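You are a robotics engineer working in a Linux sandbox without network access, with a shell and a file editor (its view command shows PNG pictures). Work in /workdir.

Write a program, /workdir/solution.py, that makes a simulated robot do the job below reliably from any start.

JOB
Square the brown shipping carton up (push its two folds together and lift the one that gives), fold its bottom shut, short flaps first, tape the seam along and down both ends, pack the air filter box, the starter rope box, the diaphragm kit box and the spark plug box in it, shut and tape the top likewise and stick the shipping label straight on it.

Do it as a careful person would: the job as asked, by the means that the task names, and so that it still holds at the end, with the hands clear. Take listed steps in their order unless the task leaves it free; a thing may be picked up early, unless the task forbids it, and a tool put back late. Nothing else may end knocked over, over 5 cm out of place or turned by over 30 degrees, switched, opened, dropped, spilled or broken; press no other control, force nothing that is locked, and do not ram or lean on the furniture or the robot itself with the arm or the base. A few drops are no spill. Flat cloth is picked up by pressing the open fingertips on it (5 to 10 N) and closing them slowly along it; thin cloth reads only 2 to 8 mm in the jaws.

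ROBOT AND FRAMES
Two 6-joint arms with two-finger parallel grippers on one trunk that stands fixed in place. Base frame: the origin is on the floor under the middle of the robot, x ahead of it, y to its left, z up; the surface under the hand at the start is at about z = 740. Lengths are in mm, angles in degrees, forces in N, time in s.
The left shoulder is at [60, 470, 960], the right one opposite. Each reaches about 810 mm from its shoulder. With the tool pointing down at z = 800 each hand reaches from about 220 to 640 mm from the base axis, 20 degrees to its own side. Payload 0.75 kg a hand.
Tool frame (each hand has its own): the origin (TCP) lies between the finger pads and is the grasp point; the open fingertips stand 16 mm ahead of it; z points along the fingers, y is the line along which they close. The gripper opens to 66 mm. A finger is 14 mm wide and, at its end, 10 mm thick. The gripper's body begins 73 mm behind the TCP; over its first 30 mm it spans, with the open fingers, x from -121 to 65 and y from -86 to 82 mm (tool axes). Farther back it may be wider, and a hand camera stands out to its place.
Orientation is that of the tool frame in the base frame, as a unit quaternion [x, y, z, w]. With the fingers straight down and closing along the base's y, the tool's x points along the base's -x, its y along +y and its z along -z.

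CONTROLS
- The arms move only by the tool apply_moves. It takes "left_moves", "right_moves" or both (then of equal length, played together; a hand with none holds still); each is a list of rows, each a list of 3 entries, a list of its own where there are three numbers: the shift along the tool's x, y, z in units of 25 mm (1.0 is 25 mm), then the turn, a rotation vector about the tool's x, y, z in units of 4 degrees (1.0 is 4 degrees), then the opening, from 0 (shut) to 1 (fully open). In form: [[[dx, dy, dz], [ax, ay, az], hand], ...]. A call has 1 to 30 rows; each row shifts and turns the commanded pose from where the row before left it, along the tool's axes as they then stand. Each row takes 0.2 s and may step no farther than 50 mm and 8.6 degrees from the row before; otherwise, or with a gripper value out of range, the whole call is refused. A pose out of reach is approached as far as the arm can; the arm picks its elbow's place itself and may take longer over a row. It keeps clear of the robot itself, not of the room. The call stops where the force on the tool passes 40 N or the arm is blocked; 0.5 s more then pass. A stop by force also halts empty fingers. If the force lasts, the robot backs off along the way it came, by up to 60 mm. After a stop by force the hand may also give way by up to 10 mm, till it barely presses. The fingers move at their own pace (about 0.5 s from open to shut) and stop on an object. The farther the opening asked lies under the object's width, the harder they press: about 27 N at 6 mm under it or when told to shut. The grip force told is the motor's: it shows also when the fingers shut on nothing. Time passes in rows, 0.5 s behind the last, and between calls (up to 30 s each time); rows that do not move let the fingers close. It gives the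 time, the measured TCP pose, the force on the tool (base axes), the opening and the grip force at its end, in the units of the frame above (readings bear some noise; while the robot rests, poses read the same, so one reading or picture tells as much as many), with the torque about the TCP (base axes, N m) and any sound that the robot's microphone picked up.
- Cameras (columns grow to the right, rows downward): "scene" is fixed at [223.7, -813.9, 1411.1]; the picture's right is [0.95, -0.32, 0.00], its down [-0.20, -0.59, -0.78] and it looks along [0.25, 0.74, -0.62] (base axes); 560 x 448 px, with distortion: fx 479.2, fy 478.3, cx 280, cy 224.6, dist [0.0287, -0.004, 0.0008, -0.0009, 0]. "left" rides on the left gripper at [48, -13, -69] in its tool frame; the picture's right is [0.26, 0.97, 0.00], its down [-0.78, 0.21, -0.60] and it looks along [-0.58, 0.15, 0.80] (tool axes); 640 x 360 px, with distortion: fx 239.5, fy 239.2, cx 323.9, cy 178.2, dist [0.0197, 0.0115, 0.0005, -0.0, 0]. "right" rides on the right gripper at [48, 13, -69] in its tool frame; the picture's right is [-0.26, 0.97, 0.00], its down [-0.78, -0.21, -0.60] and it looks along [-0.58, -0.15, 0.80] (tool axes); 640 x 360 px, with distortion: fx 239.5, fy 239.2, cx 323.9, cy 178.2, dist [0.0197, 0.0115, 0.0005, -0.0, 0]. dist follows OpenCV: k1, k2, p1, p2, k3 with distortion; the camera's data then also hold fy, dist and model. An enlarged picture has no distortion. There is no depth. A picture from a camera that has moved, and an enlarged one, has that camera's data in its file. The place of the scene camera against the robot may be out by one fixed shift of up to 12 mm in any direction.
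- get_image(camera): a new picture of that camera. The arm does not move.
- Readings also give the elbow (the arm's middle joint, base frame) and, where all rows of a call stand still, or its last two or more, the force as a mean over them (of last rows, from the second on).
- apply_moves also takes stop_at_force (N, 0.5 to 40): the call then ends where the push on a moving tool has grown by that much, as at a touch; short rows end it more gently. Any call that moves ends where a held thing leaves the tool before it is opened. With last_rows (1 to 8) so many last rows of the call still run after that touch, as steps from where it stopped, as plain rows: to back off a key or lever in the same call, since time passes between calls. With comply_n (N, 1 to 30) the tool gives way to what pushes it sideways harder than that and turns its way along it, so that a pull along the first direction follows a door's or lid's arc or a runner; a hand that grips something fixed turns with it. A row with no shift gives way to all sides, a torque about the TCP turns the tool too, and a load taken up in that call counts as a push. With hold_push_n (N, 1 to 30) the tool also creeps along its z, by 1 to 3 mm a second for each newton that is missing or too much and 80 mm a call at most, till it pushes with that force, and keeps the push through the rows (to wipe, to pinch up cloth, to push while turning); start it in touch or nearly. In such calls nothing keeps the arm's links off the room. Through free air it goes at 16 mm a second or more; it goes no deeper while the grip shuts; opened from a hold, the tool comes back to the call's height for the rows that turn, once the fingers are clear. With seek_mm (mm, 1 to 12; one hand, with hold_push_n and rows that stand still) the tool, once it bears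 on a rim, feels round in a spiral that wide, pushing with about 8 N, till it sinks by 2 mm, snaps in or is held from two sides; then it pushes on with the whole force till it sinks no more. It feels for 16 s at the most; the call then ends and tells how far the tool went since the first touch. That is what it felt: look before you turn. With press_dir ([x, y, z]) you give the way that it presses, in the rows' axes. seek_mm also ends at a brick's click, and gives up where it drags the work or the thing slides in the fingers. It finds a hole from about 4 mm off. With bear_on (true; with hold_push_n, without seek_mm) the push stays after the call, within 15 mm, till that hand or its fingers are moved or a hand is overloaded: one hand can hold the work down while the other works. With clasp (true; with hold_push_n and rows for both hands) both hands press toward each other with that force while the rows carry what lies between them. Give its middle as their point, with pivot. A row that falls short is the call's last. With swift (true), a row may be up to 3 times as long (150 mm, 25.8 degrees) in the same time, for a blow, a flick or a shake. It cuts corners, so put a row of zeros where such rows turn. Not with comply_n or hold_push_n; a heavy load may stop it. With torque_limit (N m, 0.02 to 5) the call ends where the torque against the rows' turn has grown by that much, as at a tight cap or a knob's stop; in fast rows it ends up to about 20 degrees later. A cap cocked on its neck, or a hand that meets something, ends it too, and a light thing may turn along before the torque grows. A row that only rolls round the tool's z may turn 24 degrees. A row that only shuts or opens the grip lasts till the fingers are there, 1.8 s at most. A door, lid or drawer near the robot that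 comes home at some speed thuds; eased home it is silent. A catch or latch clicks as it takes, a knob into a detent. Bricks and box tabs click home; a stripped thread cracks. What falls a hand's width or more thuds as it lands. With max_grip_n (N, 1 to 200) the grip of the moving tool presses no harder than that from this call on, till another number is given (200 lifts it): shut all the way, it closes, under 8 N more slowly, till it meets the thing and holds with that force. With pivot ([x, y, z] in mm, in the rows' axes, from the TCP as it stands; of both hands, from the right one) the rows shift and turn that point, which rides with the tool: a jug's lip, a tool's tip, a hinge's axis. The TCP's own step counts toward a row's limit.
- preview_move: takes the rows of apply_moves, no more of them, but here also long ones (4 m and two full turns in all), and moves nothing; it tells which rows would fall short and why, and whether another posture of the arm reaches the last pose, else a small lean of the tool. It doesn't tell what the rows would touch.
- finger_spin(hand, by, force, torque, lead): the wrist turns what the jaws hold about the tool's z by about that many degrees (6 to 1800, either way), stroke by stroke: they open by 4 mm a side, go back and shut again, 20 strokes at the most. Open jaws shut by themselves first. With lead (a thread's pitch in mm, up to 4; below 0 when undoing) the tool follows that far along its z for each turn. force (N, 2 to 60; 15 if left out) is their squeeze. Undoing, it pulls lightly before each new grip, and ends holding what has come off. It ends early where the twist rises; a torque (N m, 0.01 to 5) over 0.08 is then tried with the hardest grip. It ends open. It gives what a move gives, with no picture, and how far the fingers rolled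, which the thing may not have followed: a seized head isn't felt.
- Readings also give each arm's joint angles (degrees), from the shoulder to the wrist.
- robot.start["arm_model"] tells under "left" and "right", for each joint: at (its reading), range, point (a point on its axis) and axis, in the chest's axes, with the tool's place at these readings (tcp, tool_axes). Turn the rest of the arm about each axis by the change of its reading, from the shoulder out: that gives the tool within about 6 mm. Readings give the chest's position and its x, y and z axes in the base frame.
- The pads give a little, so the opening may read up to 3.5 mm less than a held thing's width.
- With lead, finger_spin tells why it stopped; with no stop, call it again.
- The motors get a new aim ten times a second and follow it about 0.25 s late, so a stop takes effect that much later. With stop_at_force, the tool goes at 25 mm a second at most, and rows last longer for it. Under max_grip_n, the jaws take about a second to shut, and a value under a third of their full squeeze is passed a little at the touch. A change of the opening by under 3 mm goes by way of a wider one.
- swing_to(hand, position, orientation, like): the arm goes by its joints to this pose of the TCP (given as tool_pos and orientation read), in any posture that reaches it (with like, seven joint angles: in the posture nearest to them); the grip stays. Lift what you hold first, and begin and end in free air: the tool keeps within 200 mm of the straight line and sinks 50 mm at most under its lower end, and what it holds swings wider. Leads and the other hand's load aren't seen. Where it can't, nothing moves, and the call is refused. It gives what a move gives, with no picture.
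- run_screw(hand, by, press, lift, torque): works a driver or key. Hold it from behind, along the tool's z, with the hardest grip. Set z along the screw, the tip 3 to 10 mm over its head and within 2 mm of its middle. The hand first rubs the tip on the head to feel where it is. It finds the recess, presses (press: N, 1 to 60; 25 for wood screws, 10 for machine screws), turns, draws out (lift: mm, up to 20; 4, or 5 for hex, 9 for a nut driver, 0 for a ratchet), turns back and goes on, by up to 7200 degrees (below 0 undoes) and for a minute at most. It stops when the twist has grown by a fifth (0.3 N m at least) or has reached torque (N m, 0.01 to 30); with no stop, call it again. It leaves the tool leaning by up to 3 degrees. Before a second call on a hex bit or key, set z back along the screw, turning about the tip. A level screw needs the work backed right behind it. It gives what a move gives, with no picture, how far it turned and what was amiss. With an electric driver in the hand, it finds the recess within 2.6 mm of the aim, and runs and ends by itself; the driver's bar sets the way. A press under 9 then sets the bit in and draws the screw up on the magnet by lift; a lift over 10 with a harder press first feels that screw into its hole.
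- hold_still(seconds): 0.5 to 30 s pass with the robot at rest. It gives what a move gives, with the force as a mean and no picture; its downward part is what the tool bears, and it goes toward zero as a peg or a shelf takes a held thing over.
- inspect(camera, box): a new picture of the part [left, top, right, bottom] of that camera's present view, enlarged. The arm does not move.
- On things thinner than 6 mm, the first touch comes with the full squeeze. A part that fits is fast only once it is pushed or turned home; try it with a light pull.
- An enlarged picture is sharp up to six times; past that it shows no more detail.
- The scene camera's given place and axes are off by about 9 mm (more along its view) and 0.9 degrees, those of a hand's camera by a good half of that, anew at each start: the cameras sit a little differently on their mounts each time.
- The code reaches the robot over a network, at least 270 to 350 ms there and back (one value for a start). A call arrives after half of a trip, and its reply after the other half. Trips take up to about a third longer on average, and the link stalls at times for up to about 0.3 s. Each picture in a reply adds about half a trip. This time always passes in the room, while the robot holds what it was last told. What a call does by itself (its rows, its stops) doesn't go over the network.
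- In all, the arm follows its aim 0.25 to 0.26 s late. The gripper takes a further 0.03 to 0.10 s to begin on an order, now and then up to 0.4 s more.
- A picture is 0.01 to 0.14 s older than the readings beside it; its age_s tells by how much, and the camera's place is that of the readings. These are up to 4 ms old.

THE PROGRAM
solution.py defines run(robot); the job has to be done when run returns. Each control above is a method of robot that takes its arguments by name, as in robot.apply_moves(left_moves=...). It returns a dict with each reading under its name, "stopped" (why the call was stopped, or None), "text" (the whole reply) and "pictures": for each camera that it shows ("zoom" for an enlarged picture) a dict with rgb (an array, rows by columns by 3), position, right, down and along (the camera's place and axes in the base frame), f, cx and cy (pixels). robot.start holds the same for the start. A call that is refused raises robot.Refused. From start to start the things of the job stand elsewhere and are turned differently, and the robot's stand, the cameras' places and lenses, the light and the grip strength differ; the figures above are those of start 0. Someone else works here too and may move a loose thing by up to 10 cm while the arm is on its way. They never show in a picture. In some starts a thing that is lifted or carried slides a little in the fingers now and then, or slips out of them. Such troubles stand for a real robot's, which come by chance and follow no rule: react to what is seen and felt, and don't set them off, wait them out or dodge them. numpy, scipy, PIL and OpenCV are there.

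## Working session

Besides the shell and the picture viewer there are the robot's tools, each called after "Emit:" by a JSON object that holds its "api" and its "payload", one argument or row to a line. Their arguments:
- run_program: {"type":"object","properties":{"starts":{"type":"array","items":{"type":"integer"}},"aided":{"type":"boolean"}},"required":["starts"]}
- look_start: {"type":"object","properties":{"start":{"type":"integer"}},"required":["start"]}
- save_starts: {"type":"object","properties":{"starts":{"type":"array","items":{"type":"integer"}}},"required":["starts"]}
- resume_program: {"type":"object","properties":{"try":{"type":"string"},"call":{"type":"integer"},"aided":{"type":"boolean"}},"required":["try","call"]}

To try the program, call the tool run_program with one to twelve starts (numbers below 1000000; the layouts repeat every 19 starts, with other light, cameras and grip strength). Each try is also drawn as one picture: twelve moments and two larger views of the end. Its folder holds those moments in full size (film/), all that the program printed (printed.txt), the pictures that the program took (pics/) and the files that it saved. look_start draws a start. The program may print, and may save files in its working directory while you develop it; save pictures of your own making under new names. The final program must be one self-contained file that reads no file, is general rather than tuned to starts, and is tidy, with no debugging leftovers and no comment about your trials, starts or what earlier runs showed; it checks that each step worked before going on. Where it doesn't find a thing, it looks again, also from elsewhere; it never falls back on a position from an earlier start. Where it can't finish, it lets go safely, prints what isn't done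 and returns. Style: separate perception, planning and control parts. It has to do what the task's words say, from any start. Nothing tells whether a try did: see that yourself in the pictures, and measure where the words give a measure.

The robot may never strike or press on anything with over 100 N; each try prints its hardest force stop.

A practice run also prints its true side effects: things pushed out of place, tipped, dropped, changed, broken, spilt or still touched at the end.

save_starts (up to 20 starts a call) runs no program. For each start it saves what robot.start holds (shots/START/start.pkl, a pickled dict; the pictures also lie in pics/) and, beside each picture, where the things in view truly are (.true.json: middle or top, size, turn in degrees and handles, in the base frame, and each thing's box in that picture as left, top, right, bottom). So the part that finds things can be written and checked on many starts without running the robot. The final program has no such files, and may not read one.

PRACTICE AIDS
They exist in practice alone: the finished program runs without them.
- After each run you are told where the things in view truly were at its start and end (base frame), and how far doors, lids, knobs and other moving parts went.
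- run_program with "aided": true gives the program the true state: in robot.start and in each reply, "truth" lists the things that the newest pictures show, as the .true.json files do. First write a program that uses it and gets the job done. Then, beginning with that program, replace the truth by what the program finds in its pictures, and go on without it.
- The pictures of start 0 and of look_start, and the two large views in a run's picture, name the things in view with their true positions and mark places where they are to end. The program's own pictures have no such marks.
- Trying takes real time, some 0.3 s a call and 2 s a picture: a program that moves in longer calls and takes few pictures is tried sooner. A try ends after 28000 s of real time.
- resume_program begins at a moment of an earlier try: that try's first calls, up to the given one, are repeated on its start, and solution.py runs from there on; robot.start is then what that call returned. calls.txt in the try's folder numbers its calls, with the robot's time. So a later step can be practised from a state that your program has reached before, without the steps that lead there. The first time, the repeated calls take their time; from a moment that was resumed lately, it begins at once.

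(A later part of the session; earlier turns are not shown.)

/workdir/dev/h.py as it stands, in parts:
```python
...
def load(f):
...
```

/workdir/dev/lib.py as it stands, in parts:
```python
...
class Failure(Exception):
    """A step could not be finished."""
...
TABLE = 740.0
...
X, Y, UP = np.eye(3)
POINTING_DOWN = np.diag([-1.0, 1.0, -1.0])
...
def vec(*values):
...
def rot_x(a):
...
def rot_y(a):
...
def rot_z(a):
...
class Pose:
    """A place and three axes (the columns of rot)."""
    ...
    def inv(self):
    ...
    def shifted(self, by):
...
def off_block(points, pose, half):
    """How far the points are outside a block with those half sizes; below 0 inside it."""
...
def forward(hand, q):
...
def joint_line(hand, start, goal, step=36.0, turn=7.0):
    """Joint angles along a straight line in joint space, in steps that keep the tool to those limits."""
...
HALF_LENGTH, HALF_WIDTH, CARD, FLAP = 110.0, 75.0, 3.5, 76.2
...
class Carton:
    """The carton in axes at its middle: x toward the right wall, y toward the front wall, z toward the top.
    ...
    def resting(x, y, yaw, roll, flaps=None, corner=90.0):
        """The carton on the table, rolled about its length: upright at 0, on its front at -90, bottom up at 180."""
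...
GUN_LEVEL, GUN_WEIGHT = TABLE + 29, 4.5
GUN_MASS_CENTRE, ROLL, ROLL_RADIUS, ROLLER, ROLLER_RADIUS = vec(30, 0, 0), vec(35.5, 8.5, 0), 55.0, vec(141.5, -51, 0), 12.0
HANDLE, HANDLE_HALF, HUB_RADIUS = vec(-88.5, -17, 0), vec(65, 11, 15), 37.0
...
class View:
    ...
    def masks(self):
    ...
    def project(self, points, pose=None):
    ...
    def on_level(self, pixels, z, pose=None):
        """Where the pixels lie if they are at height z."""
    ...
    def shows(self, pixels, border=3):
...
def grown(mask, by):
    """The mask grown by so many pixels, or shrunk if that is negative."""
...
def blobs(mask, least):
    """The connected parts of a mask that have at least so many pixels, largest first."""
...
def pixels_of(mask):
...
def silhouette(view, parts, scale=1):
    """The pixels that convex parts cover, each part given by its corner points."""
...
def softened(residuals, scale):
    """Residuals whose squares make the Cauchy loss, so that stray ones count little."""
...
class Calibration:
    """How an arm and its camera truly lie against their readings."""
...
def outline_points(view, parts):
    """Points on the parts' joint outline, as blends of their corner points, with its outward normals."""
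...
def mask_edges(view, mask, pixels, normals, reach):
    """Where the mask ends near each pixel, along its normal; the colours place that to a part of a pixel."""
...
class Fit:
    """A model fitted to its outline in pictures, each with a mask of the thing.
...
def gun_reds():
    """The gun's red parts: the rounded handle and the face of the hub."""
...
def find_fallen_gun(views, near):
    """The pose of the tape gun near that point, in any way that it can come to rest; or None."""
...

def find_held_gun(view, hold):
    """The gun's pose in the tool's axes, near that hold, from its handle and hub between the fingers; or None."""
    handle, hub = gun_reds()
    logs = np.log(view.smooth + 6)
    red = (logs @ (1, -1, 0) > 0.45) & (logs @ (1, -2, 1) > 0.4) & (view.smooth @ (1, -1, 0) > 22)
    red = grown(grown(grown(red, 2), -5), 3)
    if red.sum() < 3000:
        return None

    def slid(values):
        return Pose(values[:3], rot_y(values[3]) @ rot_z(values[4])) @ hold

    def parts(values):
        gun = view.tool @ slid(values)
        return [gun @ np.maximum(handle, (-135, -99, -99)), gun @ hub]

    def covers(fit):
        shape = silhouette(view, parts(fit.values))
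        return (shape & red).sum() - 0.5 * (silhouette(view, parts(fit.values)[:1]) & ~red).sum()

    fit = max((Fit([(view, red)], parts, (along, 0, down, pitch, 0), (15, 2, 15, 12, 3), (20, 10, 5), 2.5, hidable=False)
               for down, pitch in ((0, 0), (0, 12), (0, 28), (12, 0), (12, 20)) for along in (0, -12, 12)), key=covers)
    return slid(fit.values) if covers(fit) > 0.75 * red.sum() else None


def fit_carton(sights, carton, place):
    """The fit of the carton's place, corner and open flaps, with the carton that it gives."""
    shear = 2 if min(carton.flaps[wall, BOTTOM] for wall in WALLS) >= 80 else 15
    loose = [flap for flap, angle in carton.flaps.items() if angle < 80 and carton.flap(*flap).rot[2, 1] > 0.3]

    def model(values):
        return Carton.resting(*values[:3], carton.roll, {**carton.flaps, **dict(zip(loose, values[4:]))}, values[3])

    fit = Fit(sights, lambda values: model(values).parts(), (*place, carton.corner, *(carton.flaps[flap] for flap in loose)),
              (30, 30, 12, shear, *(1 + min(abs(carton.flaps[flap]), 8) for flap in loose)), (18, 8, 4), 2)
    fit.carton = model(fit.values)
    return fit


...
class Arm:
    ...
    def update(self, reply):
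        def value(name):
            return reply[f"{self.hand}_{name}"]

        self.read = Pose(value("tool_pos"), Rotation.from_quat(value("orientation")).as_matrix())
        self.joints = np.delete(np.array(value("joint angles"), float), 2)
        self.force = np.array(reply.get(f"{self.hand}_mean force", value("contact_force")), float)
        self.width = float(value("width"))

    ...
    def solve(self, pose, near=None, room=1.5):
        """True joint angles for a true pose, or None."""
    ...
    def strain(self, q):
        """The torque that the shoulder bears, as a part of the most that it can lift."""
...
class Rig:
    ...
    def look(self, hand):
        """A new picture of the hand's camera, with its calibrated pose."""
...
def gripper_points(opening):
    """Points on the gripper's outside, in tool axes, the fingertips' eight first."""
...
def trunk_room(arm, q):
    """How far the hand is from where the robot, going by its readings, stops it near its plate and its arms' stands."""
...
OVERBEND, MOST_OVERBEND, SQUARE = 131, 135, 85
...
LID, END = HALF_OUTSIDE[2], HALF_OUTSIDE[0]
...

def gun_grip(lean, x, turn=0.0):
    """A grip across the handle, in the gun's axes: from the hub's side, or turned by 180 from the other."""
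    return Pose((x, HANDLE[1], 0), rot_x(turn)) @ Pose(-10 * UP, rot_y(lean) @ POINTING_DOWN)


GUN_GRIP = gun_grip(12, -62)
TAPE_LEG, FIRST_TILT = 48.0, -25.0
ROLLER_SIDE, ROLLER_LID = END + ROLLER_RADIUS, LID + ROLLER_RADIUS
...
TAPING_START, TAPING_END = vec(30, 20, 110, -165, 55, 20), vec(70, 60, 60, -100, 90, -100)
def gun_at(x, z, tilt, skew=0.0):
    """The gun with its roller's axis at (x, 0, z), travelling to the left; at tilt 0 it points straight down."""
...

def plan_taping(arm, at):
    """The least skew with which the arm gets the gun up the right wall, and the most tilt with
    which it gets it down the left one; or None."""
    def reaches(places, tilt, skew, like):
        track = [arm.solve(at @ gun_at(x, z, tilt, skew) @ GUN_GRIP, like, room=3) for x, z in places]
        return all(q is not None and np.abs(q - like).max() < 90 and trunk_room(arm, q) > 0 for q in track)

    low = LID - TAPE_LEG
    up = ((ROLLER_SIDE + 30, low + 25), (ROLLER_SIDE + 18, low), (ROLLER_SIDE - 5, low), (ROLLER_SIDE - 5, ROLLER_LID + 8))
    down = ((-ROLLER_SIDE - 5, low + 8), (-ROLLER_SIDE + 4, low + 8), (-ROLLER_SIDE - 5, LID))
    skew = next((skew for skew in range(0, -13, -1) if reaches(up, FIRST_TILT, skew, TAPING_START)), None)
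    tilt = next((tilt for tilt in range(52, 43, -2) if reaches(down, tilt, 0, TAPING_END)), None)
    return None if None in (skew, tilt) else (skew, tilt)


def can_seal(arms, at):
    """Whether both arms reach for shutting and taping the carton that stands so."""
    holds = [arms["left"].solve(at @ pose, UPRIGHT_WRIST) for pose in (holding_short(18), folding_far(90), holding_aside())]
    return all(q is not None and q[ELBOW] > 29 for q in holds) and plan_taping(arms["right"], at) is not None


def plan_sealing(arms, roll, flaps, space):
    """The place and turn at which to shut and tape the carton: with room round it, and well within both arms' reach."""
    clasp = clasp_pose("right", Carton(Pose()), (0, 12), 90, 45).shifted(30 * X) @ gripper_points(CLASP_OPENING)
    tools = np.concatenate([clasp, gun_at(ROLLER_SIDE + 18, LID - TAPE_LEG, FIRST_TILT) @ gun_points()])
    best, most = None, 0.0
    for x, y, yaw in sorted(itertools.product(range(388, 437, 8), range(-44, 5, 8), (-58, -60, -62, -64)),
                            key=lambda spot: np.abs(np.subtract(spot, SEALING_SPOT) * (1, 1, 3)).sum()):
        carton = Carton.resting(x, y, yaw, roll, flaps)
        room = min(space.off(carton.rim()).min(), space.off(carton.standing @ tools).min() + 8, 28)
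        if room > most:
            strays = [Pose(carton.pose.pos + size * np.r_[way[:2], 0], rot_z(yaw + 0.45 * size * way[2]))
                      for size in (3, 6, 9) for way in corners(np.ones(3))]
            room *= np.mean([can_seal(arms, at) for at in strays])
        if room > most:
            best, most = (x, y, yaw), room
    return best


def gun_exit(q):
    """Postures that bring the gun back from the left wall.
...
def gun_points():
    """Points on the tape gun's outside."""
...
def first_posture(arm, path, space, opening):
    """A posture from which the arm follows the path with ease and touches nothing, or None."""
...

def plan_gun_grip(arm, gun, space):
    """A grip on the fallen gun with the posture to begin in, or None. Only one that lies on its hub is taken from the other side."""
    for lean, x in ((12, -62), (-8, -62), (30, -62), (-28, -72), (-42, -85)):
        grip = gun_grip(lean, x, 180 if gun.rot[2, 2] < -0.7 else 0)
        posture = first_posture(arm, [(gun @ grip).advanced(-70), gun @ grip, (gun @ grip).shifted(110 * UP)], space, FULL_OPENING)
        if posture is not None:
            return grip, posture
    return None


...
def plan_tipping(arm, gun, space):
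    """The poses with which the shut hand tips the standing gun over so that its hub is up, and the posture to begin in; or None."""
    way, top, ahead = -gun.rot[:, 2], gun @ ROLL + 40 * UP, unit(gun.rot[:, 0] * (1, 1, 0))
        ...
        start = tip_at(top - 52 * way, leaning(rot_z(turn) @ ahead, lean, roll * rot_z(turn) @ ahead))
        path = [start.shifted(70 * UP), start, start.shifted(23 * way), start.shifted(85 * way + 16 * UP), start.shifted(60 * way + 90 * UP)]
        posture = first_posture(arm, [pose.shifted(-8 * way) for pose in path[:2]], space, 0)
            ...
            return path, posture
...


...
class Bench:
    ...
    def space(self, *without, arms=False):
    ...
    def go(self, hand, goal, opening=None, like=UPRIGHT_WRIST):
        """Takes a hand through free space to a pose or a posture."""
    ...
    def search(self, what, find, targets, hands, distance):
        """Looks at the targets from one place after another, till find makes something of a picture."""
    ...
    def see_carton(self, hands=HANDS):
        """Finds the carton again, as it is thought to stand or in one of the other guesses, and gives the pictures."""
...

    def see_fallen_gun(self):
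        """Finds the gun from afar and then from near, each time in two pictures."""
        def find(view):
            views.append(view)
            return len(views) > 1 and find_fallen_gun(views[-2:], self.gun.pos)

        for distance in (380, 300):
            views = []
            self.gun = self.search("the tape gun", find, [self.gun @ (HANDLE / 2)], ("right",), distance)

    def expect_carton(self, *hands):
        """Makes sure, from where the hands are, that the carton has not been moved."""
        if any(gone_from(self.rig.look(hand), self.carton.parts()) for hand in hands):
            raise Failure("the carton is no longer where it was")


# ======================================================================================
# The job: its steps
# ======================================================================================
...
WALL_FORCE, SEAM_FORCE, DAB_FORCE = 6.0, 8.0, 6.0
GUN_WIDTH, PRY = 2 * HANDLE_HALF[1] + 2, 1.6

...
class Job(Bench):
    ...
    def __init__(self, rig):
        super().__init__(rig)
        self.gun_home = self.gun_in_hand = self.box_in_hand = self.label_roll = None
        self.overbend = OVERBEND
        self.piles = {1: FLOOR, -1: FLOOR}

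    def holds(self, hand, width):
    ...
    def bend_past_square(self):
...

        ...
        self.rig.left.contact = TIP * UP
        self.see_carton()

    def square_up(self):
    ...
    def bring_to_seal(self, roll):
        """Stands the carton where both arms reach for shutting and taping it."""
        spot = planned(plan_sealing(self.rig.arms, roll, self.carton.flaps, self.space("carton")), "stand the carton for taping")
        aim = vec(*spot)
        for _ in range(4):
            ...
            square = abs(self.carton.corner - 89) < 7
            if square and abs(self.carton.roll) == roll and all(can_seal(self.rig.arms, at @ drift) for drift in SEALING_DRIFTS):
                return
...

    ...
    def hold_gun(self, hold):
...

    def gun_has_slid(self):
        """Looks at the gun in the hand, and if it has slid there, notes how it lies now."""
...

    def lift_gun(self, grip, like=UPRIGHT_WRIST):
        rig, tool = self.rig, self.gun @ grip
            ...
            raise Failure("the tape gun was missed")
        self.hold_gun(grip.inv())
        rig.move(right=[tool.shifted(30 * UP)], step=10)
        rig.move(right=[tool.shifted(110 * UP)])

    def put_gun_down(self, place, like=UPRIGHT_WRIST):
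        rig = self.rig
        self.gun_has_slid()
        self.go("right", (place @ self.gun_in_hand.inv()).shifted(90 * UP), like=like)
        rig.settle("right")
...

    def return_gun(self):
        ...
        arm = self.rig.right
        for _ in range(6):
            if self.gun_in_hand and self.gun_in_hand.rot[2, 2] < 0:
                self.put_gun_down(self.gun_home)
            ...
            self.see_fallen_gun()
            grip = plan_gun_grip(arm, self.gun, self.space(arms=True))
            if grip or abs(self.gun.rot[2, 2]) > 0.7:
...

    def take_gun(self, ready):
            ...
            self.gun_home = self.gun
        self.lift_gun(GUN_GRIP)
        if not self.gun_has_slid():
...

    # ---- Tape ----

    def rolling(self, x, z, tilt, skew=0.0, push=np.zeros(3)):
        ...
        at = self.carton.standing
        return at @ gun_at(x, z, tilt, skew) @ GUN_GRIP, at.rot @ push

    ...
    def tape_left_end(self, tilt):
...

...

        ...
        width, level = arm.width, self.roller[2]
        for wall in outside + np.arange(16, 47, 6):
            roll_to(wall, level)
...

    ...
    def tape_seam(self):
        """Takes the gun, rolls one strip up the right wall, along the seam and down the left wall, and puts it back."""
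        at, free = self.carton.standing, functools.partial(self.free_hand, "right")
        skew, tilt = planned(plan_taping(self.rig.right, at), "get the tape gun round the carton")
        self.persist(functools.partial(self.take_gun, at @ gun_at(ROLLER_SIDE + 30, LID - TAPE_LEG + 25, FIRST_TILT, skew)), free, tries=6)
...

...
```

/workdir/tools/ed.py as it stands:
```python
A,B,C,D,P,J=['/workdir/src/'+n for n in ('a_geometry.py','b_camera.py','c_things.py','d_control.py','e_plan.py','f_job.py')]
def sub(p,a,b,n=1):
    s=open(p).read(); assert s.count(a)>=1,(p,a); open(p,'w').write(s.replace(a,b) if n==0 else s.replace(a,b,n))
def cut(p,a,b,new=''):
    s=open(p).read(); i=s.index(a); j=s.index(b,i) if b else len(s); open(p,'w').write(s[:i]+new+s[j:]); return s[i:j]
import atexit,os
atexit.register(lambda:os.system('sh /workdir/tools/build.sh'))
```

```bash
cd /workdir; cp -r src dev/src_bak_7; PYTHONPATH=tools python3 - <<'E'
from ed import *
cut(C,'def find_held_gun','def fit_carton','''def near_reds(view):
    """The red pixels of the held gun, in glare and shade too, but without its gleam on the fingers."""
    logs = np.log(view.smooth + 6)
    red = (logs @ (1, -1, 0) > 0.45) & (logs @ (1, -2, 1) > 0.4) & (view.smooth @ (1, -1, 0) > 15)
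    return grown(grown(grown(red, 2), -5), 3)


def slid(hold, values):
    return Pose(values[:3], rot_y(values[3]) @ rot_z(values[4])) @ hold


def held_reds(view, hold):
    """The held gun's handle, as far as it is before the camera, and its hub."""
    handle, hub = gun_reds()
    return [view.tool @ hold @ part for part in (np.maximum(handle, (-135, -99, -99)), hub)]


def slip_between(before, after, hold):
    """How far the held gun's roller has moved between two pictures of the hand; None if that is too far to follow."""
    blends, normals = outline_points(before, held_reds(before, hold))

    def outline(values):
        return before.project(blends @ np.concatenate(held_reds(before, slid(hold, values))))

    start = outline(np.zeros(5))
    first, seen = mask_edges(before, near_reds(before), start, normals, 8)
    second, kept = mask_edges(after, near_reds(after), first, normals, 14)
    seen &= before.shows(first, 4)
    kept &= seen & after.shows(second, 4)
    if kept.sum() < 0.72 * seen.sum() + 1:
        return None

    def misses(values, scale):
        return np.r_[softened(((outline(values) - start + first - second) * normals).sum(1)[kept], scale), values / (5, 1, 5, 5, 2)]

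    values = np.zeros(5)
    for scale in (4, 1.5):
        values = least_squares(misses, values, args=(scale,)).x
    return np.linalg.norm(slid(hold, values * (1, 0, 1, 1, 0)) @ ROLLER - hold @ ROLLER)


def find_held_gun(view, hold):
    """The gun's pose in the tool's axes, near that hold, from its handle and hub between the fingers; or None."""
    red = near_reds(view)

    def covered(fit):
        parts = held_reds(view, slid(hold, fit.values))
        return (silhouette(view, parts) & red).sum() - 0.5 * (silhouette(view, parts[:1]) & ~red).sum()

    fit = max((Fit([(view, red)], lambda values: held_reds(view, slid(hold, values)), (along, 0, down, pitch, 0),
                   (15, 2, 15, 12, 3), (20, 10, 5), 2.5, hidable=False)
               for down, pitch in ((0, 0), (0, 12), (0, 28), (12, 0), (12, 20)) for along in (0, -12, 12)), key=covered)
    return slid(hold, fit.values) if covered(fit) > 0.75 * max(red.sum(), 3000) else None


def red_places(view):
    """Where the picture shows something red on the right half of the table."""
    places = [view.on_level(pixels_of(blob).mean(0), GUN_LEVEL)[0] for blob in blobs(view.masks["red"], 150)]
    return [place for place in places if 170 < place[0] < 830 and -950 < place[1] < 60]


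''')
cut(P,'def gun_grip','TAPE_LEG, FIRST','''def gun_grip(lean, x, depth=8.0, turn=0.0):
    """A grip across the handle, in the gun's axes: from the hub's side, or turned by 180 from the other."""
    return Pose((x, HANDLE[1], 0), rot_x(turn)) @ Pose(-depth * UP, rot_y(lean) @ POINTING_DOWN)


# Weak fingers have to hold the gun nearer to its weight, where the roll lets only their tips get at the handle.
DEEP_GRIP, FORWARD_GRIP, WEAK_SQUEEZE = gun_grip(12, -52), gun_grip(13, -39, -6), 21.0
''')
sub(P,'def plan_taping(arm, at):','def plan_taping(arm, at, grip):')
sub(P,'@ GUN_GRIP, like, room=3)','@ grip, like, room=3)')
sub(P,'def can_seal(arms, at):','def can_seal(arms, at, grip):')
sub(P,'plan_taping(arms["right"], at) is','plan_taping(arms["right"], at, grip) is')
sub(P,'def plan_sealing(arms, roll, flaps, space):','def plan_sealing(arms, roll, flaps, grip, space):')
sub(P,'can_seal(arms, at) for at in strays','can_seal(arms, at, grip) for at in strays')
cut(P,'def plan_gun_grip','        posture = first_posture(arm, [(gun @ grip)','''def plan_gun_grip(arm, gun, wished, space):
    """A grip on the fallen gun with the posture to begin in, or None. Only one that lies on its hub is taken from the other side."""
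    turn = 180 if gun.rot[2, 2] < -0.7 else 0
    grips = [gun_grip(lean, x, 10, turn) for lean, x in ((12, -62), (-8, -62), (30, -62), (-28, -72), (-42, -85))]
    for grip in grips if turn else [wished, *grips]:
''')
sub(P,'start.shifted(85 * way + 16 * UP), start.shifted(60 * way + 90 * UP)]','start.shifted(115 * way + 14 * UP),\n                start.shifted(90 * way + 90 * UP)]')
sub(J,'GUN_WIDTH, PRY = 2 * HANDLE_HALF[1] + 2, 1.6','GUN_WIDTH, PRY, LEAST_SLIP = 2 * HANDLE_HALF[1] + 2, 0.6, 14.0')
sub(J,'''        self.gun_home = self.gun_in_hand = self.box_in_hand = self.label_roll = None
        self.overbend = OVERBEND
''','''        self.gun_home = self.gun_grip = self.gun_in_hand = self.gun_view = self.box_in_hand = self.label_roll = None
        self.overbend, self.slip_limit = OVERBEND, LEAST_SLIP
''')
cut(J,'    def see_fallen_gun','    def expect_carton','''    def see_fallen_gun(self):
        """Looks about for the gun's red, and then finds its pose from afar and from near, each time in two pictures."""
        def spot(view):
            places = [place for place in red_places(view) if all(off_block(place, *box) > 30 for box in self.boxes.values())]
            return sorted(places, key=lambda place: np.linalg.norm(place - self.gun.pos))

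        def find(view):
            views.append(view)
            return len(views) > 1 and find_fallen_gun(views[-2:], target)

        about = [vec(x, y, TABLE) for x, y in ((380, -600), (600, -620), (600, -350), (330, -300))]
        target = self.search("the tape gun", spot, [self.gun @ (HANDLE / 2), *about], ("right",), 400)[0]
        for distance in (380, 300):
            views = []
            self.gun = self.search("the tape gun", find, [target], ("right",), distance)
            target = self.gun @ (HANDLE / 2)

''')
sub(J,'plan_sealing(self.rig.arms, roll, self.carton.flaps, self.space("carton")), "stand the carton for taping")\n        aim = vec(*spot)',
 'plan_sealing(arms, roll, self.carton.flaps, grip, self.space("carton")), "stand the carton for taping")\n        aim = vec(*spot)')
sub(J,'''        """Stands the carton where both arms reach for shutting and taping it."""
''','''        """Stands the carton where both arms reach for shutting and taping it."""
        arms, grip = self.rig.arms, self.gun_grip
''')
sub(J,'can_seal(self.rig.arms, at @ drift)','can_seal(arms, at @ drift, grip)')
cut(J,'    def gun_has_slid','    def lift_gun','''    def choose_gun_grip(self):
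        """Feels how hard the fingers squeeze."""
        self.rig.grip("right", 0, rows=6)
        self.gun_grip = FORWARD_GRIP if self.rig.right.squeeze < WEAK_SQUEEZE else DEEP_GRIP

    def gun_slip(self):
        """Looks at the gun in the hand and gives how far its roller has slid since the last look. If far, it notes how it lies now."""
        if not self.holds("right", GUN_WIDTH):
            raise Failure("the tape gun is not in the hand")
        view, before = self.rig.look("right"), self.gun_in_hand
        slip = slip_between(self.gun_view, view, before)
        if slip is None or slip > self.slip_limit:
            self.gun_view = view
            self.hold_gun(find_held_gun(view, before) or before)
        return np.linalg.norm(self.gun_in_hand @ ROLLER - before @ ROLLER) if slip is None else slip

''')
sub(J,'''        self.hold_gun(grip.inv())
        rig.move''','''        self.hold_gun(grip.inv())
        self.gun_view = rig.look("right")
        rig.move''')
sub(J,'        self.gun_has_slid()\n','        self.gun_slip()\n',0)
sub(J,'plan_gun_grip(arm, self.gun, self.space','plan_gun_grip(arm, self.gun, self.gun_grip, self.space')
sub(J,'''        for _ in range(6):
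            if self.gun_in_hand and''','''        for _ in range(8):
            if self.gun_in_hand and''')
cut(J,'        self.lift_gun(GUN_GRIP)','    # ---- Tape ----','''        self.lift_gun(self.gun_grip)
        if self.gun_slip() <= self.slip_limit:
            self.go("right", ready @ self.gun_grip, like=TAPING_START)
            if self.gun_slip() <= self.slip_limit:
                return self.hold_gun(self.gun_grip.inv())
        self.slip_limit += 3
        raise Failure("the tape gun has slid in the fingers")

''')
sub(J,'@ GUN_GRIP, at.rot','@ self.gun_grip, at.rot')
sub(J,'plan_taping(self.rig.right, at)','plan_taping(self.rig.right, at, self.gun_grip)')
sub(J,'np.arange(16, 47, 6)','np.arange(14, 40, 5)')
sub(J,'''        self.see_carton()
        self.bring_to_seal(roll)''','''        if not self.gun_grip:
            self.choose_gun_grip()
        self.see_carton()
        self.bring_to_seal(roll)''')
sub(D,'self.width = float(value("width"))','self.width, self.squeeze = float(value("width")), float(value("finger_force"))')
E
sed -i 's/gun_has_slid/gun_slip/' dev/full.py; grep -n "GUN_GRIP\|gun_has_slid" dev/lib.py dev/dry_all.py dev/full.py; cat dev/dry_all.py; grep -n "\.force\|sounds\|def wait\|\.wait(" dev/lib.py
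```

```text
dev/dry_all.py:30:    def gun_has_slid(s): return False
"""kinematic dry run of the whole job on true layouts: python3 dry_all.py LAST k..."""
import sys,traceback
from h import *
from lay import things
import lib
src=open('dry.py').read(); exec(src[src.index('class Mock'):src.index('run,name=')])
STIFFNESS[:]=1e6
lib.gone_from=lambda *a:False; lib.box_in_carton=lambda *a:True
Rig.look=lambda s,h:True
class Dry(Job):
    def calibrate_arms(s):
        T=s.T; c=T.get('carton',dict(centre=[430,10],yaw=-90)); s.rest(*HANDS); flat=on_table(*c['centre'][:2],c['yaw'])
        s.search('f',lambda v:1,[vec(400,-70,TABLE)],('right',),420)
        for h in ('right','left'):
            for q in calibration_postures(s.rig.arms[h],flat@(FLAT_MIDDLE,0,5)): s.go(h,q)
            s.rest(h)
        s.flat=flat
    def survey(s):
        T=s.T; o=[s.look_at('left',t,370,62) for t in [vec(330,450,TABLE),vec(480,320,TABLE),vec(600,80,TABLE)]]; s.rest('left')
        o+=[s.look_at('right',t,370,55) for t in [vec(620,-200,TABLE),s.flat.pos+(70,-400,0)]]; s.rest('right')
        if not all(o): s.o.append(str(o))
        t=T['shipping label']; s.label=on_table(*t['centre'][:2],t['yaw'],LABEL_LEVEL)
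        t=T.get('red tape gun',dict(centre=[s.flat.pos[0]+44,s.flat.pos[1]-401],yaw=10)); s.gun=on_table(*t['centre'][:2],t['yaw'],GUN_LEVEL)
        s.boxes={n:(on_table(*T[n]['centre'][:2],T[n]['yaw'],TABLE+BOXES[n][2]),BOXES[n]) for n in BOXES}
        s.table=TableMap([]); P=s.table.PLACES; s.bare=(P[...,0]>min(290,s.flat.pos[0]-120))&(P[...,0]<s.flat.pos[0]+250)&(P[...,1]<s.label.pos[1]+740)
        fx=max(s.flat.pos[0]+265,max(b[0].pos[0] for b in s.boxes.values())+40); s.board=[(Pose((fx+b+100,s.label.pos[1]+335,TABLE)),vec(100,250,H)) for b,H in((0,60),(25,130),(60,280))]
    def see_box(s,n,view=None):
        if not view: s.search(n,lambda v:1,[s.boxes[n][0].pos],('left',),260)
    def see_flat(s): s.search('flat',lambda v:1,[s.flat@(FLAT_MIDDLE,0,0)],('right','left'),380)
    def gun_has_slid(s): return False
    def see_carton(s,hands=HANDS):
        o=[s.look_at(h,s.carton.pose.pos,370,50,0) for h in hands]
        if not all(o): s.o.append(f'noview{o}')
        if s.carton.roll!=-90: s.carton.corner=90.
    def see_gun(s): s.search('gun',lambda v:1,[s.gun.pos],('right',),270)
    def search(s,what,find,*a):
        super().search(what,lambda v:1,*a); return s.label
    def holds(s,*a): return True
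    def press_folds(s,f,*st,**k): super().press_folds(f,*st,**k); return -.5*st[-1][0]
    def check_tape(s): s.see_carton()
    def check_label(s): s.see_carton(); s.search('l',0,[s.carton.pose.pos+LID*UP],HANDS,280)
    def fetch_box(s,n,rather_shove):
        p=s.boxes[n][0].pos; super().fetch_box(n,rather_shove); P,H=s.boxes[n]; s.boxes[n]=(P.shifted(P.pos-p),H); s.o.append(f'{s.how} {n[:3]}{p[:2].astype(int)}{s.boxes[n][0].pos[:2].astype(int)}')
    def drag_box(s,h,a,b,w): super().drag_box(h,a,b,w); s.how='drag'+h[0]; s.mv=(a,b,w)
    def shove_box(s,h,a,b,w): super().shove_box(h,a,b,w); s.how='shove'; s.mv=(a,b,w)
    def put_box_down(s,*a):
        n=s.box_in_hand[0]; super().put_box_down(*a); s.o.append(n[:3])
    def slide_flat(s,p): s.o.append(f'slide{(p.pos-s.flat.pos)[:2].astype(int)}'); super().slide_flat(p)
    def carry(s,*a):
        r=super().carry(*a)
        if not r: s.o.append(f'nocarry{a}')
        return r
class Rb: pass
_play=Rig.play
def play(rig,tracks,*a,**k):
    names=[f.name for f in traceback.extract_stack() if hasattr(Job,f.name) and f.name not in('go','search','rest','look_at')]; who=(names or ['-'])[-1]
    if job.table and 'go' not in [f.name for f in traceback.extract_stack()]:
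        B={'board':job.board,'gun':job.gun_blocks(),'feeder':[(job.label@Pose(FEEDER),FEEDER_HALF),(job.label,LABEL_HALF)],'box':list(job.boxes.values())}
        for n,b in B.items():
            if not b or (n,who) in(('gun','lift_gun'),('gun','put_gun_down'),('feeder','peel_label'),('box','take_box'),('box','put_box_down'),("box","drag_box"),("box","shove_box"),("box","fetch_box")): continue
            sp=Space(b)
            for h,t in tracks.items():
                arm=rig.arms[h]; c=min((sp.off(p)-r).min() for p,r in(arm_balls(h,q,arm.opening,arm.load) for q in t))
                if c<15: job.near[f'{who}/{n}/{h[0]}']=min(c,job.near.get(f'{who}/{n}/{h[0]}',99))
    return _play(rig,tracks,*a,**k)
Rig.play=play
for k in map(int,sys.argv[2:]):
    Rb.start=pickle.load(open(f'/workdir/shots/{k}/start.pkl','rb')); m=Mock(Rig(Rb),0,{}); job=Dry(Rig(m)); job.T=things(k); job.o=[]; job.near={}; t=time.time()
    for name,step in job.steps()[:int(sys.argv[1])+1]:
        try: step()
        except Failure as e: job.o.append(f'FAIL {name}: {e} @'+'>'.join(f.name for f in traceback.extract_tb(e.__traceback__)[1:])); break
    print(k,f't{m.t:.0f} c{time.time()-t:.0f}',*job.o,*[f'{a}={b:.0f}' for a,b in job.near.items()],flush=True)
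1064:        self.force = np.array(reply.get(f"{self.hand}_mean force", value("contact_force")), float)
1154:        self.reply, self.sounds = robot.start, []
1160:        for sounds in re.findall(r"^heard: (.*)$", reply["text"], re.MULTILINE):
1161:            self.sounds += re.findall(r"\w+", sounds)
1290:    def wait(self, seconds):
```

```bash
cd /workdir; PYTHONPATH=tools python3 - <<'E'
from ed import *
cut(J,'        if slip is None or slip > self.slip_limit:','    def lift_gun','''        if slip is not None and slip <= self.slip_limit:
            return slip
        hold = find_held_gun(view, before)
        self.gun_view = view
        self.hold_gun(hold or before)
        return slip or (np.linalg.norm(hold @ ROLLER - before @ ROLLER) if hold else 1.5 * LEAST_SLIP)

''')
sub(J,'''        at, free = self.carton.standing, functools.partial(self.free_hand, "right")
''','''        at, free, self.slip_limit = self.carton.standing, functools.partial(self.free_hand, "right"), LEAST_SLIP
''')
E
cd dev; sed -i 's/    def gun_has_slid(s): return False/    def gun_slip(s): return 0\n    def choose_gun_grip(s): s.gun_grip=(DEEP_GRIP,FORWARD_GRIP)[int(os.environ.get("G",0))]/' dry_all.py
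cat > t_g.py <<'E'
from h import *
import lib,pickle
d=pickle.load(open('../runs/072_start45/ck_s4.pkl','rb')); arms=d['rig'].arms; arm=arms['right']
for a in arms.values(): a.calibration=Calibration(a.hand)
low=LID-TAPE_LEG
for nm,G in (('old',gun_grip(12,-62,10)),('deep',DEEP_GRIP),('fwd',FORWARD_GRIP)):
  arm.weight=(G.inv()@GUN_MASS_CENTRE,GUN_WEIGHT); load=G.inv()@gun_points()
  for spot in ((420,-28,-62),(396,-4,-58),(430,-44,-64)):
    at=Carton.resting(*spot,0,{}).standing; q=arm.solve(at@gun_at(-ROLLER_SIDE,low+8,52)@G,TAPING_END)
    if q is None: print(nm,spot,None); continue
    way=[q]+gun_exit(q); o=[]
    for a,b in zip(way,way[1:]):
        tr=joint_line('right',a,b,step=25); P=[forward('right',x) for x in tr]
        gap=[min(off_block(at.inv()@p@np.concatenate([load,gripper_points(22)]),Pose(),vec(END,HALF_WIDTH,LID))) for p in P]
        o.append(f"gap{gap[0]:.0f}/{min(gap[1:] or gap):.0f} st{arm.strain(b):.2f} tr{min(trunk_room(arm,x) for x in tr):.0f} r{(at.inv()@P[-1]@G.inv()@ROLLER).round().astype(int)}")
    print(nm,spot,plan_taping(arm,at,G),q.round().astype(int),' | '.join(o))
E
python3 t_g.py
```

```text
old (420, -28, -62) (-5, 52) [  81   54   52 -115   49 -114] gap9/16 st1.10 tr121 r[-169   33  143] | gap87/89 st1.05 tr217 r[-62 -18 187] | gap107/82 st0.92 tr166 r[   5 -182  102] | gap113/122 st0.75 tr185 r[ 112 -204  218] | gap185/177 st0.74 tr302 r[ 381 -115  134]
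old (396, -4, -58) (-6, 52) [  84   54   51 -115   48 -114] gap8/16 st1.10 tr106 r[-168   33  142] | gap85/88 st1.06 tr206 r[-61 -18 188] | gap107/82 st0.92 tr161 r[   6 -185  101] | gap115/124 st0.75 tr178 r[ 112 -209  217] | gap188/181 st0.74 tr295 r[ 406 -134  134]
old (430, -44, -64) (-5, 52) [  80   53   54 -115   50 -113] gap9/16 st1.09 tr128 r[-173   35  156] | gap99/101 st1.04 tr233 r[-63 -17 199] | gap118/88 st0.91 tr178 r[   2 -178  109] | gap114/123 st0.74 tr196 r[ 110 -201  224] | gap189/179 st0.74 tr305 r[ 366 -104  134]
deep (420, -28, -62) (-5, 52) [  81   53   56 -117   50 -111] gap9/18 st1.09 tr117 r[-175   37  172] | gap115/117 st1.04 tr234 r[-61 -16 216] | gap133/97 st0.91 tr179 r[   8 -175  120] | gap118/128 st0.74 tr197 r[ 117 -202  235] | gap198/190 st0.74 tr305 r[ 380 -108  141]
deep (396, -4, -58) (-5, 52) [  84   53   55 -118   49 -111] gap9/17 st1.09 tr102 r[-173   37  171] | gap114/116 st1.05 tr224 r[-59 -17 217] | gap134/97 st0.91 tr173 r[   8 -179  119] | gap120/130 st0.74 tr191 r[ 117 -206  234] | gap200/193 st0.74 tr304 r[ 405 -127  141]
deep (430, -44, -64) (-5, 52) [  79   52   58 -118   51 -110] gap9/17 st1.08 tr125 r[-178   39  185] | gap126/128 st1.03 tr250 r[-61 -16 227] | gap143/102 st0.91 tr190 r[   5 -171  127] | gap120/131 st0.73 tr208 r[ 115 -198  240] | gap201/187 st0.74 tr305 r[365 -97 141]
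fwd (420, -28, -62) (-4, 52) [  81   49   64 -122   52 -104] gap10/19 st1.06 tr107 r[-184   44  237] | gap175/176 st1.01 tr270 r[-53 -19 276] | gap189/126 st0.89 tr205 r[  16 -170  155] | gap140/152 st0.70 tr223 r[ 131 -204  265] | gap226/198 st0.75 tr305 r[386 -95 150]
fwd (396, -4, -58) (-4, 52) [  84   49   64 -122   52 -104] gap9/18 st1.06 tr92 r[-183   44  237] | gap175/176 st1.02 tr262 r[-51 -20 278] | gap190/127 st0.89 tr201 r[  17 -173  154] | gap141/154 st0.70 tr218 r[ 132 -209  264] | gap228/207 st0.75 tr305 r[ 411 -114  150]
fwd (430, -44, -64) (-4, 52) [  80   48   66 -122   53 -104] gap10/20 st1.05 tr115 r[-187   45  248] | gap185/186 st1.00 tr283 r[-53 -19 284] | gap196/129 st0.88 tr215 r[  14 -166  161] | gap142/155 st0.69 tr232 r[ 130 -200  270] | gap228/192 st0.75 tr305 r[370 -84 150]
```

```bash
cd /workdir/dev; grep -n "peel\|label" ../runs/072_start45/notes.txt | cut -c1-120; ls ../runs/072_start45/views | tail -12 | tr '\n' ' '; grep -n "missed\|slipped\|not in the carton\|FAIL" ../runs/072_start{48,54,76}/notes.txt | cut -c1-170 | head -40
```

```text
5:[52 t132 c16] survey  air[468 225]48(3,-3,-0) sta[547  -4]105(2,-3,-1) dia[623 265]133(4,-3,-1) spa[349 192]72(3,-3,0)
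8:[57 t142 c17] see_box spa  air[468 225]48(3,-3,-0) sta[547  -4]105(2,-3,-1) dia[623 265]133(4,-3,-1) spa[349 192]72(3,
10:[68 t159 c17] put_box_down  air[468 225]48(3,-3,-0) sta[547  -4]105(2,-3,-1) dia[623 265]133(4,-3,-1) spa[290 330]90(
11:[73 t165 c18] see_box air  air[468 224]48(3,-4,0) sta[547  -4]105(2,-3,-1) dia[623 265]133(4,-3,-1) spa[290 330]90(5,
13:[85 t184 c18] put_box_down  sta[547  -4]105(2,-3,-1) dia[623 265]133(4,-3,-1) spa[290 330]90(5,-2,0) air[360 340]90(5
14:[89 t191 c19] see_box dia  sta[547  -4]105(2,-3,-1) dia[622 267]133(3,-1,-1) spa[290 330]90(5,-2,0) air[360 340]90(5,
16:[103 t214 c19] put_box_down  sta[547  -4]105(2,-3,-1) spa[290 330]90(5,-2,0) air[360 340]90(5,-2,0) dia[440 320]90(5,
18:[105 t217 c20] see_box sta sta[547  -4]106(2,-3,0) spa[290 330]90(5,-2,0) air[360 340]90(5,-2,0) dia[440 320]90(5,-1,
19:[114 t242 c26] see_box sta sta[474 167]114(3,-2,1) spa[290 330]90(5,-2,0) air[360 340]90(5,-2,0) dia[440 320]90(5,-1,
20:[114 t242 c26] fetch_box sta sta[474 167]114(3,-2,1) spa[290 330]90(5,-2,0) air[360 340]90(5,-2,0) dia[440 320]90(5,-
21:[119 t253 c28] see_box sta  sta[476 165]113(5,-4,0) spa[290 330]90(5,-2,0) air[360 340]90(5,-2,0) dia[440 320]90(5,-1
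23:[132 t274 c29] put_box_down  spa[290 330]90(5,-2,0) air[360 340]90(5,-2,0) dia[440 320]90(5,-1,0) sta[520 310]90(5,-3
55:[230 t516 c46] see_gun  spa[290 330]90(5,-2,0) air[360 340]90(4,-8,0) dia[440 320]90(5,-1,0) sta[520 310]90(5,-3,0) g
87:[348 t781 c68] see_box air  spa[290 330]90(5,-2,0) air[361 345]90(5,-3,-0) dia[440 320]90(5,-1,0) sta[520 310]90(5,-3
93:[374 t828 c72] see_box sta  spa[290 330]90(5,-2,0) dia[440 320]90(5,-1,0) sta[519 311]90(4,-2,0) gun 1,-2,-0 label -1
99:[392 t864 c76] see_box dia  spa[290 330]90(5,-2,0) dia[439 320]90(4,-1,-0) gun 1,-2,-0 label -1,-5,-1
105:[412 t905 c80] see_box spa  spa[290 330]90(5,-2,0) gun 1,-2,-0 label -1,-5,-1
116:[475 t1050 c95] see_gun  gun -3,-3,1 label -1,-5,-1
138:[545 t1188 c101] == 12 sticking the label on
142:[586 t1278 c114] peel_label  true K[392 103 792] y-92 Z[0 0] c88 B[90 90 90 90] T[90 90 90 90] err [ 4. -3.  0.] -0.
143:[606 t1326 c114] lay_label  true K[391 101 792] y-92 Z[0 0] c87 B[90 90 90 90] T[90 90 90 90] err [ 4. -1.  0.] -0.6
145:[612 t1340 c116] check_label  true K[391 101 792] y-92 Z[0 0] c87 B[90 90 90 90] T[90 90 90 90] err [ 4. -3.  0.] -0
0557.view 0558.view 0567.view 0569.view 0572.view 0574.view 0576.view 0587.view 0594.view 0608.view 0610.view 0612.view ../runs/072_start48/notes.txt:87:[330 t694 c84] FAIL in tape_seam the tape gun has slid in the fingers
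../runs/072_start48/notes.txt:144:[544 t1128 c129] FAIL in take_box the air filter box was missed
../runs/072_start48/notes.txt:145:[544 t1128 c129] FAIL in pack the air filter box was missed
../runs/072_start48/notes.txt:221:[817 t1653 c179] FAIL in put_gun_down stopped in row 17 (right hand): the held thing left the tool; the commanded pose is now the measur
../runs/072_start48/notes.txt:225:[845 t1706 c188] FAIL in tape_seam the tape gun was not found
../runs/072_start48/notes.txt:227:[855 t1722 c191] FAIL in recover the tape gun was not found
../runs/072_start48/notes.txt:237:[924 t1872 c220] FAIL in tape_seam the tape gun was not found
../runs/072_start48/notes.txt:239:[936 t1896 c224] FAIL in recover the tape gun was not found
../runs/072_start48/notes.txt:249:[1005 t2048 c255] FAIL in tape_seam the tape gun was not found
../runs/072_start48/notes.txt:251:[1017 t2072 c259] FAIL in recover the tape gun was not found
../runs/072_start48/notes.txt:261:[1086 t2226 c292] FAIL in tape_seam the tape gun was not found
../runs/072_start48/notes.txt:263:[1098 t2250 c295] FAIL in recover the tape gun was not found
../runs/072_start54/notes.txt:15:[94 t207 c18] FAIL in take_box the diaphragm kit box was missed
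../runs/072_start54/notes.txt:93:[355 t730 c71] FAIL in tape_seam the tape gun has slid in the fingers
../runs/072_start54/notes.txt:128:[487 t949 c89] FAIL in gun_has_slid the tape gun is not in the hand
../runs/072_start54/notes.txt:138:[529 t1018 c95] FAIL in tape_seam the tape gun has slid in the fingers
../runs/072_start54/notes.txt:170:[649 t1229 c116] FAIL in put_gun_down stopped in row 5 (right hand): the held thing left the tool; the commanded pose is now the measure
../runs/072_start54/notes.txt:179:[694 t1296 c121] FAIL in tape_seam the tape gun has slid in the fingers
../runs/072_start54/notes.txt:182:[703 t1313 c122] FAIL in put_gun_down the right hand cannot reach along its way to [ 484. -465.  806.]
../runs/072_start54/notes.txt:183:[703 t1313 c122] FAIL in recover the right hand cannot reach along its way to [ 484. -465.  806.]
../runs/072_start54/notes.txt:185:[705 t1317 c131] FAIL in shut_long_flaps the right hand has no free way to [ 280. -102.  970.]
../runs/072_start76/notes.txt:10:[62 t148 c18] FAIL in put_box_down stopped in row 7 (left hand): the held thing left the tool; the commanded pose is now the measured one
../runs/072_start76/notes.txt:92:[361 t678 c60] FAIL in tape_seam the tape gun has slid in the fingers
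../runs/072_start76/notes.txt:133:[511 t891 c81] FAIL in tape_seam the tape gun has slid in the fingers
../runs/072_start76/notes.txt:174:[657 t1099 c101] FAIL in tape_seam the tape gun has slid in the fingers
../runs/072_start76/notes.txt:215:[808 t1318 c126] FAIL in tape_seam the tape gun has slid in the fingers
```

```bash
cd /workdir/dev; sed -n 139,143p ../runs/072_start48/notes.txt | cut -c1-200;  python3 ../tools/lg.py 072_start48 538 545 L 2>/dev/null || (cd ..; python3 tools/lg.py 072_start48 538 545 L); sed -n 11,17p ../runs/072_start54/notes.txt | cut -c1-220; (cd ..; python3 tools/lg.py 072_start54 88 95 L;  python3 tools/lg.py 072_start76 56 63 L); sed -n 7,13p ../runs/072_start76/notes.txt | cut -c1-220; sed -n 88,186p ../runs/072_start54/notes.txt | grep -v "roller\|see_gun" | cut -c1-130 | tail -42
```

```text
[535 t1106 c127] spread_long_flaps  true K[400  69 792] y-94 Z[0 0] c88 B[90 90 90 90] T[0 0 -34 -34] err [-0.  4.  0.] 0.9 
[536 t1108 c127] CK s7 call 536
[536 t1108 c127] == 7 packing the air filter box
[538 t1110 c128] see_carton  true K[400  70 792] y-94 Z[0 0] c88 B[90 90 90 90] T[0 0 -34 -34] err [1. 2. 0.] 0.3 
[541 t1122 c129] see_box air  dia[503 389]6(-2,4,-0) spa[280 400]90(-3,2,0) air[379 322]90(-3,2,1) sta[350 430]90(-2,0,1) gun 4,1,-0 label 1,5,-0
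539 [30] L(397 306 976) F(5 -2 0) w65.8 q(25 4 102 2 72 102)  
540 [6] L(383 326 849) F(-1 0 2) w65.8 q(24 12 118 -1 49 116)  
542 [3] L(382 329 805) F(1 -1 2) w65.8 q(24 18 120 -1 41 116)  
543 [3] L(381 328 774) F(1 0 2) w65.8 q(24 22 121 -1 36 116)  
544 [4] L(382 328 775) F(-4 2 1) w0.1 q(24 23 120 -1 36 116)  
545 [2] L(382 328 775) F(-3 1 1) w8.2 q(24 23 120 -1 37 115)  
[74 t173 c17] see_box spa  sta[609  52]31(-0,-1,0) dia[517 149]57(-0,-2,1) spa[368  93]-30(-1,-1,-0) air[310 320]90(1,-2,1) gun -3,-1,1 label -2,-2,-0
[78 t181 c18] take_box spa  True
[85 t194 c18] put_box_down  sta[609  52]31(-0,-1,0) dia[517 149]57(-0,-2,1) air[310 320]90(1,-2,1) spa[380 320]90(1,-1,0) gun -3,-1,1 label -2,-2,-0
[90 t200 c18] see_box dia  sta[609  52]31(-0,-1,0) dia[518 149]57(1,-2,1) air[310 320]90(1,-2,1) spa[380 320]90(1,-1,0) gun -3,-1,1 label -2,-2,-0
[94 t207 c18] FAIL in take_box the diaphragm kit box was missed
[99 t216 c19] recover  flat [426. -78.] -102 c 2 err [-0. -1.] 0.1 
[105 t228 c20] see_box dia  sta[609  52]31(-0,-1,0) dia[592 131]55(-1,-2,0) air[310 320]90(1,-2,1) spa[380 320]90(1,-1,0) gun -3,-1,1 label -2,-2,-0
88 [1] L(520 159 836) F(-7 4 1) w65.9 q(34 49 55 1 76 90)  
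89 [1] L(524 160 843) F(9 -6 -1) w65.9 q(33 48 55 1 76 89)  
91 [3] L(525 160 797) F(0 0 2) w65.9 q(33 53 56 1 71 89)  
92 [1] L(524 160 794) F(2 -1 2) w65.9 q(33 53 57 1 70 89)  
93 [3] L(523 161 766) F(1 -0 2) w65.9 q(33 55 58 1 67 89)  
94 [4] L(522 160 764) F(-3 2 1) w0.0 q(33 55 58 1 67 90)  
95 [2] L(523 159 765) F(-5 4 2) w8.2 q(34 55 58 1 67 90)  
56 [3] L(328 75 804) F(0 1 2) w52.1 q(54 35 88 5 55 67)  
57 [1] L(328 76 803) F(-1 2 1) w52.1 q(54 36 88 5 55 67)  
58 [3] L(329 76 772) F(-0 1 2) w52.1 q(54 39 88 4 52 67)  
59 [4] L(328 75 772) F(4 -6 1) w25.4 q(54 39 88 5 52 67)  
60 [3] L(328 75 827) F(-0 -1 -4) w25.4 q(54 33 87 5 58 67)  
61 [7] L(332 259 834) F(-3 3 1) w0.0 q(36 12 122 5 43 37) !row 7 (left hand): the held thing left the tool 
62 [1] L(333 259 834) F(-4 3 1) w0.0 q(36 12 122 5 43 37)  
63 [2] L(333 259 837) F(-1 -1 -4) w7.9 q(36 11 122 5 44 37)  
[51 t131 c17] == 2 making room
[55 t137 c17] see_box spa  air[625 -77]-33(-4,1,1) sta[478  89]69(-4,4,-1) dia[551 183]16(-3,4,-1) spa[317  77]12(-5,1,-0) gun -5,2,1 label -6,1,0
[60 t145 c18] take_box spa  True
[62 t148 c18] FAIL in put_box_down stopped in row 7 (left hand): the held thing left the tool; the commanded pose is now the measured one
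[66 t153 c18] recover  flat [ 392. -119.] -68 c 2 err [-4.  1.] 0.2 
[69 t158 c19] see_box spa  air[625 -77]-33(-4,1,1) sta[478  89]69(-4,4,-1) dia[551 183]16(-3,4,-1) spa[339 150]1(-21,1,1) gun -5,2,1 label -6,1,0
[74 t164 c20] see_box spa  air[625 -77]-33(-4,1,1) sta[478  89]69(-4,4,-1) dia[551 183]16(-3,4,-1) spa[355 150]-0(-5,1,-0) gun -5,2,1 label -6,1,0
[538 t1040 c96] gun_has_slid  True
[543 t1048 c96] put_gun_down  true K[410 -28 866] y-62 Z[0 0] c88 B[89 89 53 53] T[-0 -0 2 1] err [ 3. -1.  1.] 1.4 
[545 t1052 c97] recover  true K[410 -28 866] y-62 Z[0 0] c88 B[89 89 53 53] T[-0 -0 2 1] err [ 3. -1.  1.] 1.4 
[549 t1060 c102] see_carton  true K[410 -28 866] y-62 Z[0 0] c88 B[89 89 53 53] T[-0 -0 2 1] err [ 0. -3.  1.] 0.3 
[556 t1090 c104] shut_long_flaps  true K[413 -26 866] y-62 Z[0 0] c88 B[90 90 90 90] T[-0 -0 -1 1] err [-3. -4.  1.] 0.3 
[558 t1094 c105] see_carton  true K[413 -26 866] y-62 Z[0 0] c88 B[90 90 90 90] T[-0 -0 -1 1] err [-0. -2.  1.] 0.2 
[570 t1112 c106] lift_gun  true K[414 -26 866] y-62 Z[0 0] c88 B[90 90 90 90] T[-0 -0 -2 5] err [-1. -2.  1.] 0.1 
[571 t1112 c107] gun_has_slid  True
[572 t1112 c107] gun_has_slid  False
[577 t1119 c108] gun_has_slid  False
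[582 t1127 c108] put_gun_down  true K[414 -26 866] y-62 Z[0 0] c88 B[90 90 90 90] T[-0 -0 -2 5] err [-1. -3.  1.] 0.2 
[594 t1144 c109] lift_gun  true K[415 -26 866] y-62 Z[0 0] c88 B[90 90 90 90] T[-0 -0 -2 6] err [-1. -3.  1.] 0.2 
[595 t1144 c109] gun_has_slid  True
[596 t1144 c110] gun_has_slid  False
[601 t1151 c110] gun_has_slid  False
[606 t1159 c110] put_gun_down  true K[415 -25 866] y-62 Z[0 0] c88 B[90 90 90 90] T[-0 -0 -2 6] err [-2. -3.  1.] 0.1 
[616 t1173 c111] lift_gun  true K[415 -25 866] y-63 Z[0 0] c88 B[90 90 90 90] T[-0 -0 -2 6] err [-2. -3.  1.] 0.3 
[617 t1173 c111] gun_has_slid  True
[618 t1173 c112] gun_has_slid  False
[622 t1180 c112] gun_has_slid  False
[627 t1188 c113] put_gun_down  true K[415 -25 866] y-63 Z[0 0] c88 B[90 90 90 90] T[-0 -0 -2 6] err [-2. -3.  1.] 0.3 
[638 t1203 c113] lift_gun  true K[415 -25 866] y-62 Z[0 0] c88 B[90 90 90 90] T[-0 -0 -2 6] err [-2. -3.  1.] 0.2 
[639 t1203 c114] gun_has_slid  False
[641 t1211 c114] gun_has_slid  True
[643 t1214 c115] gun_has_slid  False
[647 t1224 c116] gun_has_slid  True
[649 t1229 c116] FAIL in put_gun_down stopped in row 5 (right hand): the held thing left the tool; the commanded pose is now the m
[659 t1245 c118] fallen gun [ 575.9 -480.2  769. ] handle [ 487.7 -498.4  769. ] hub [0. 0. 1.] true ([579.0, -478.0, 769.0], [[48
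[669 t1261 c119] lift_gun  [-3. 40. 75. -1. 77. -4.] true K[416 -25 866] y-63 Z[0 0] c88 B[90 90 90 90] T[-0 -0 -2 5] err [-3. -3.
[670 t1261 c119] gun_has_slid  True
[675 t1267 c120] gun_has_slid  False
[680 t1275 c120] put_gun_down  true K[417 -25 866] y-63 Z[0 0] c88 B[90 90 90 90] T[-0 -0 -2 5] err [-3. -3.  1.] 0.3 
[692 t1292 c120] lift_gun  true K[417 -25 866] y-63 Z[0 0] c88 B[90 90 90 90] T[-0 -0 -2 6] err [-4. -3.  1.] 0.5 
[693 t1292 c121] gun_has_slid  True
[694 t1296 c121] FAIL in tape_seam the tape gun has slid in the fingers
[698 t1305 c122] gun_has_slid  True
[703 t1313 c122] gun_has_slid  True
[703 t1313 c122] FAIL in put_gun_down the right hand cannot reach along its way to [ 484. -465.  806.]
[703 t1313 c122] FAIL in recover the right hand cannot reach along its way to [ 484. -465.  806.]
[705 t1317 c126] see_carton  true K[420 -13 866] y-63 Z[0 0] c88 B[88 88 53 52] T[-0 -0 -1 6] err [-2. -0.  1.] 0.0 
[705 t1317 c131] FAIL in shut_long_flaps the right hand has no free way to [ 280. -102.  970.]
[709 t1334 c132] gun_has_slid  True
```

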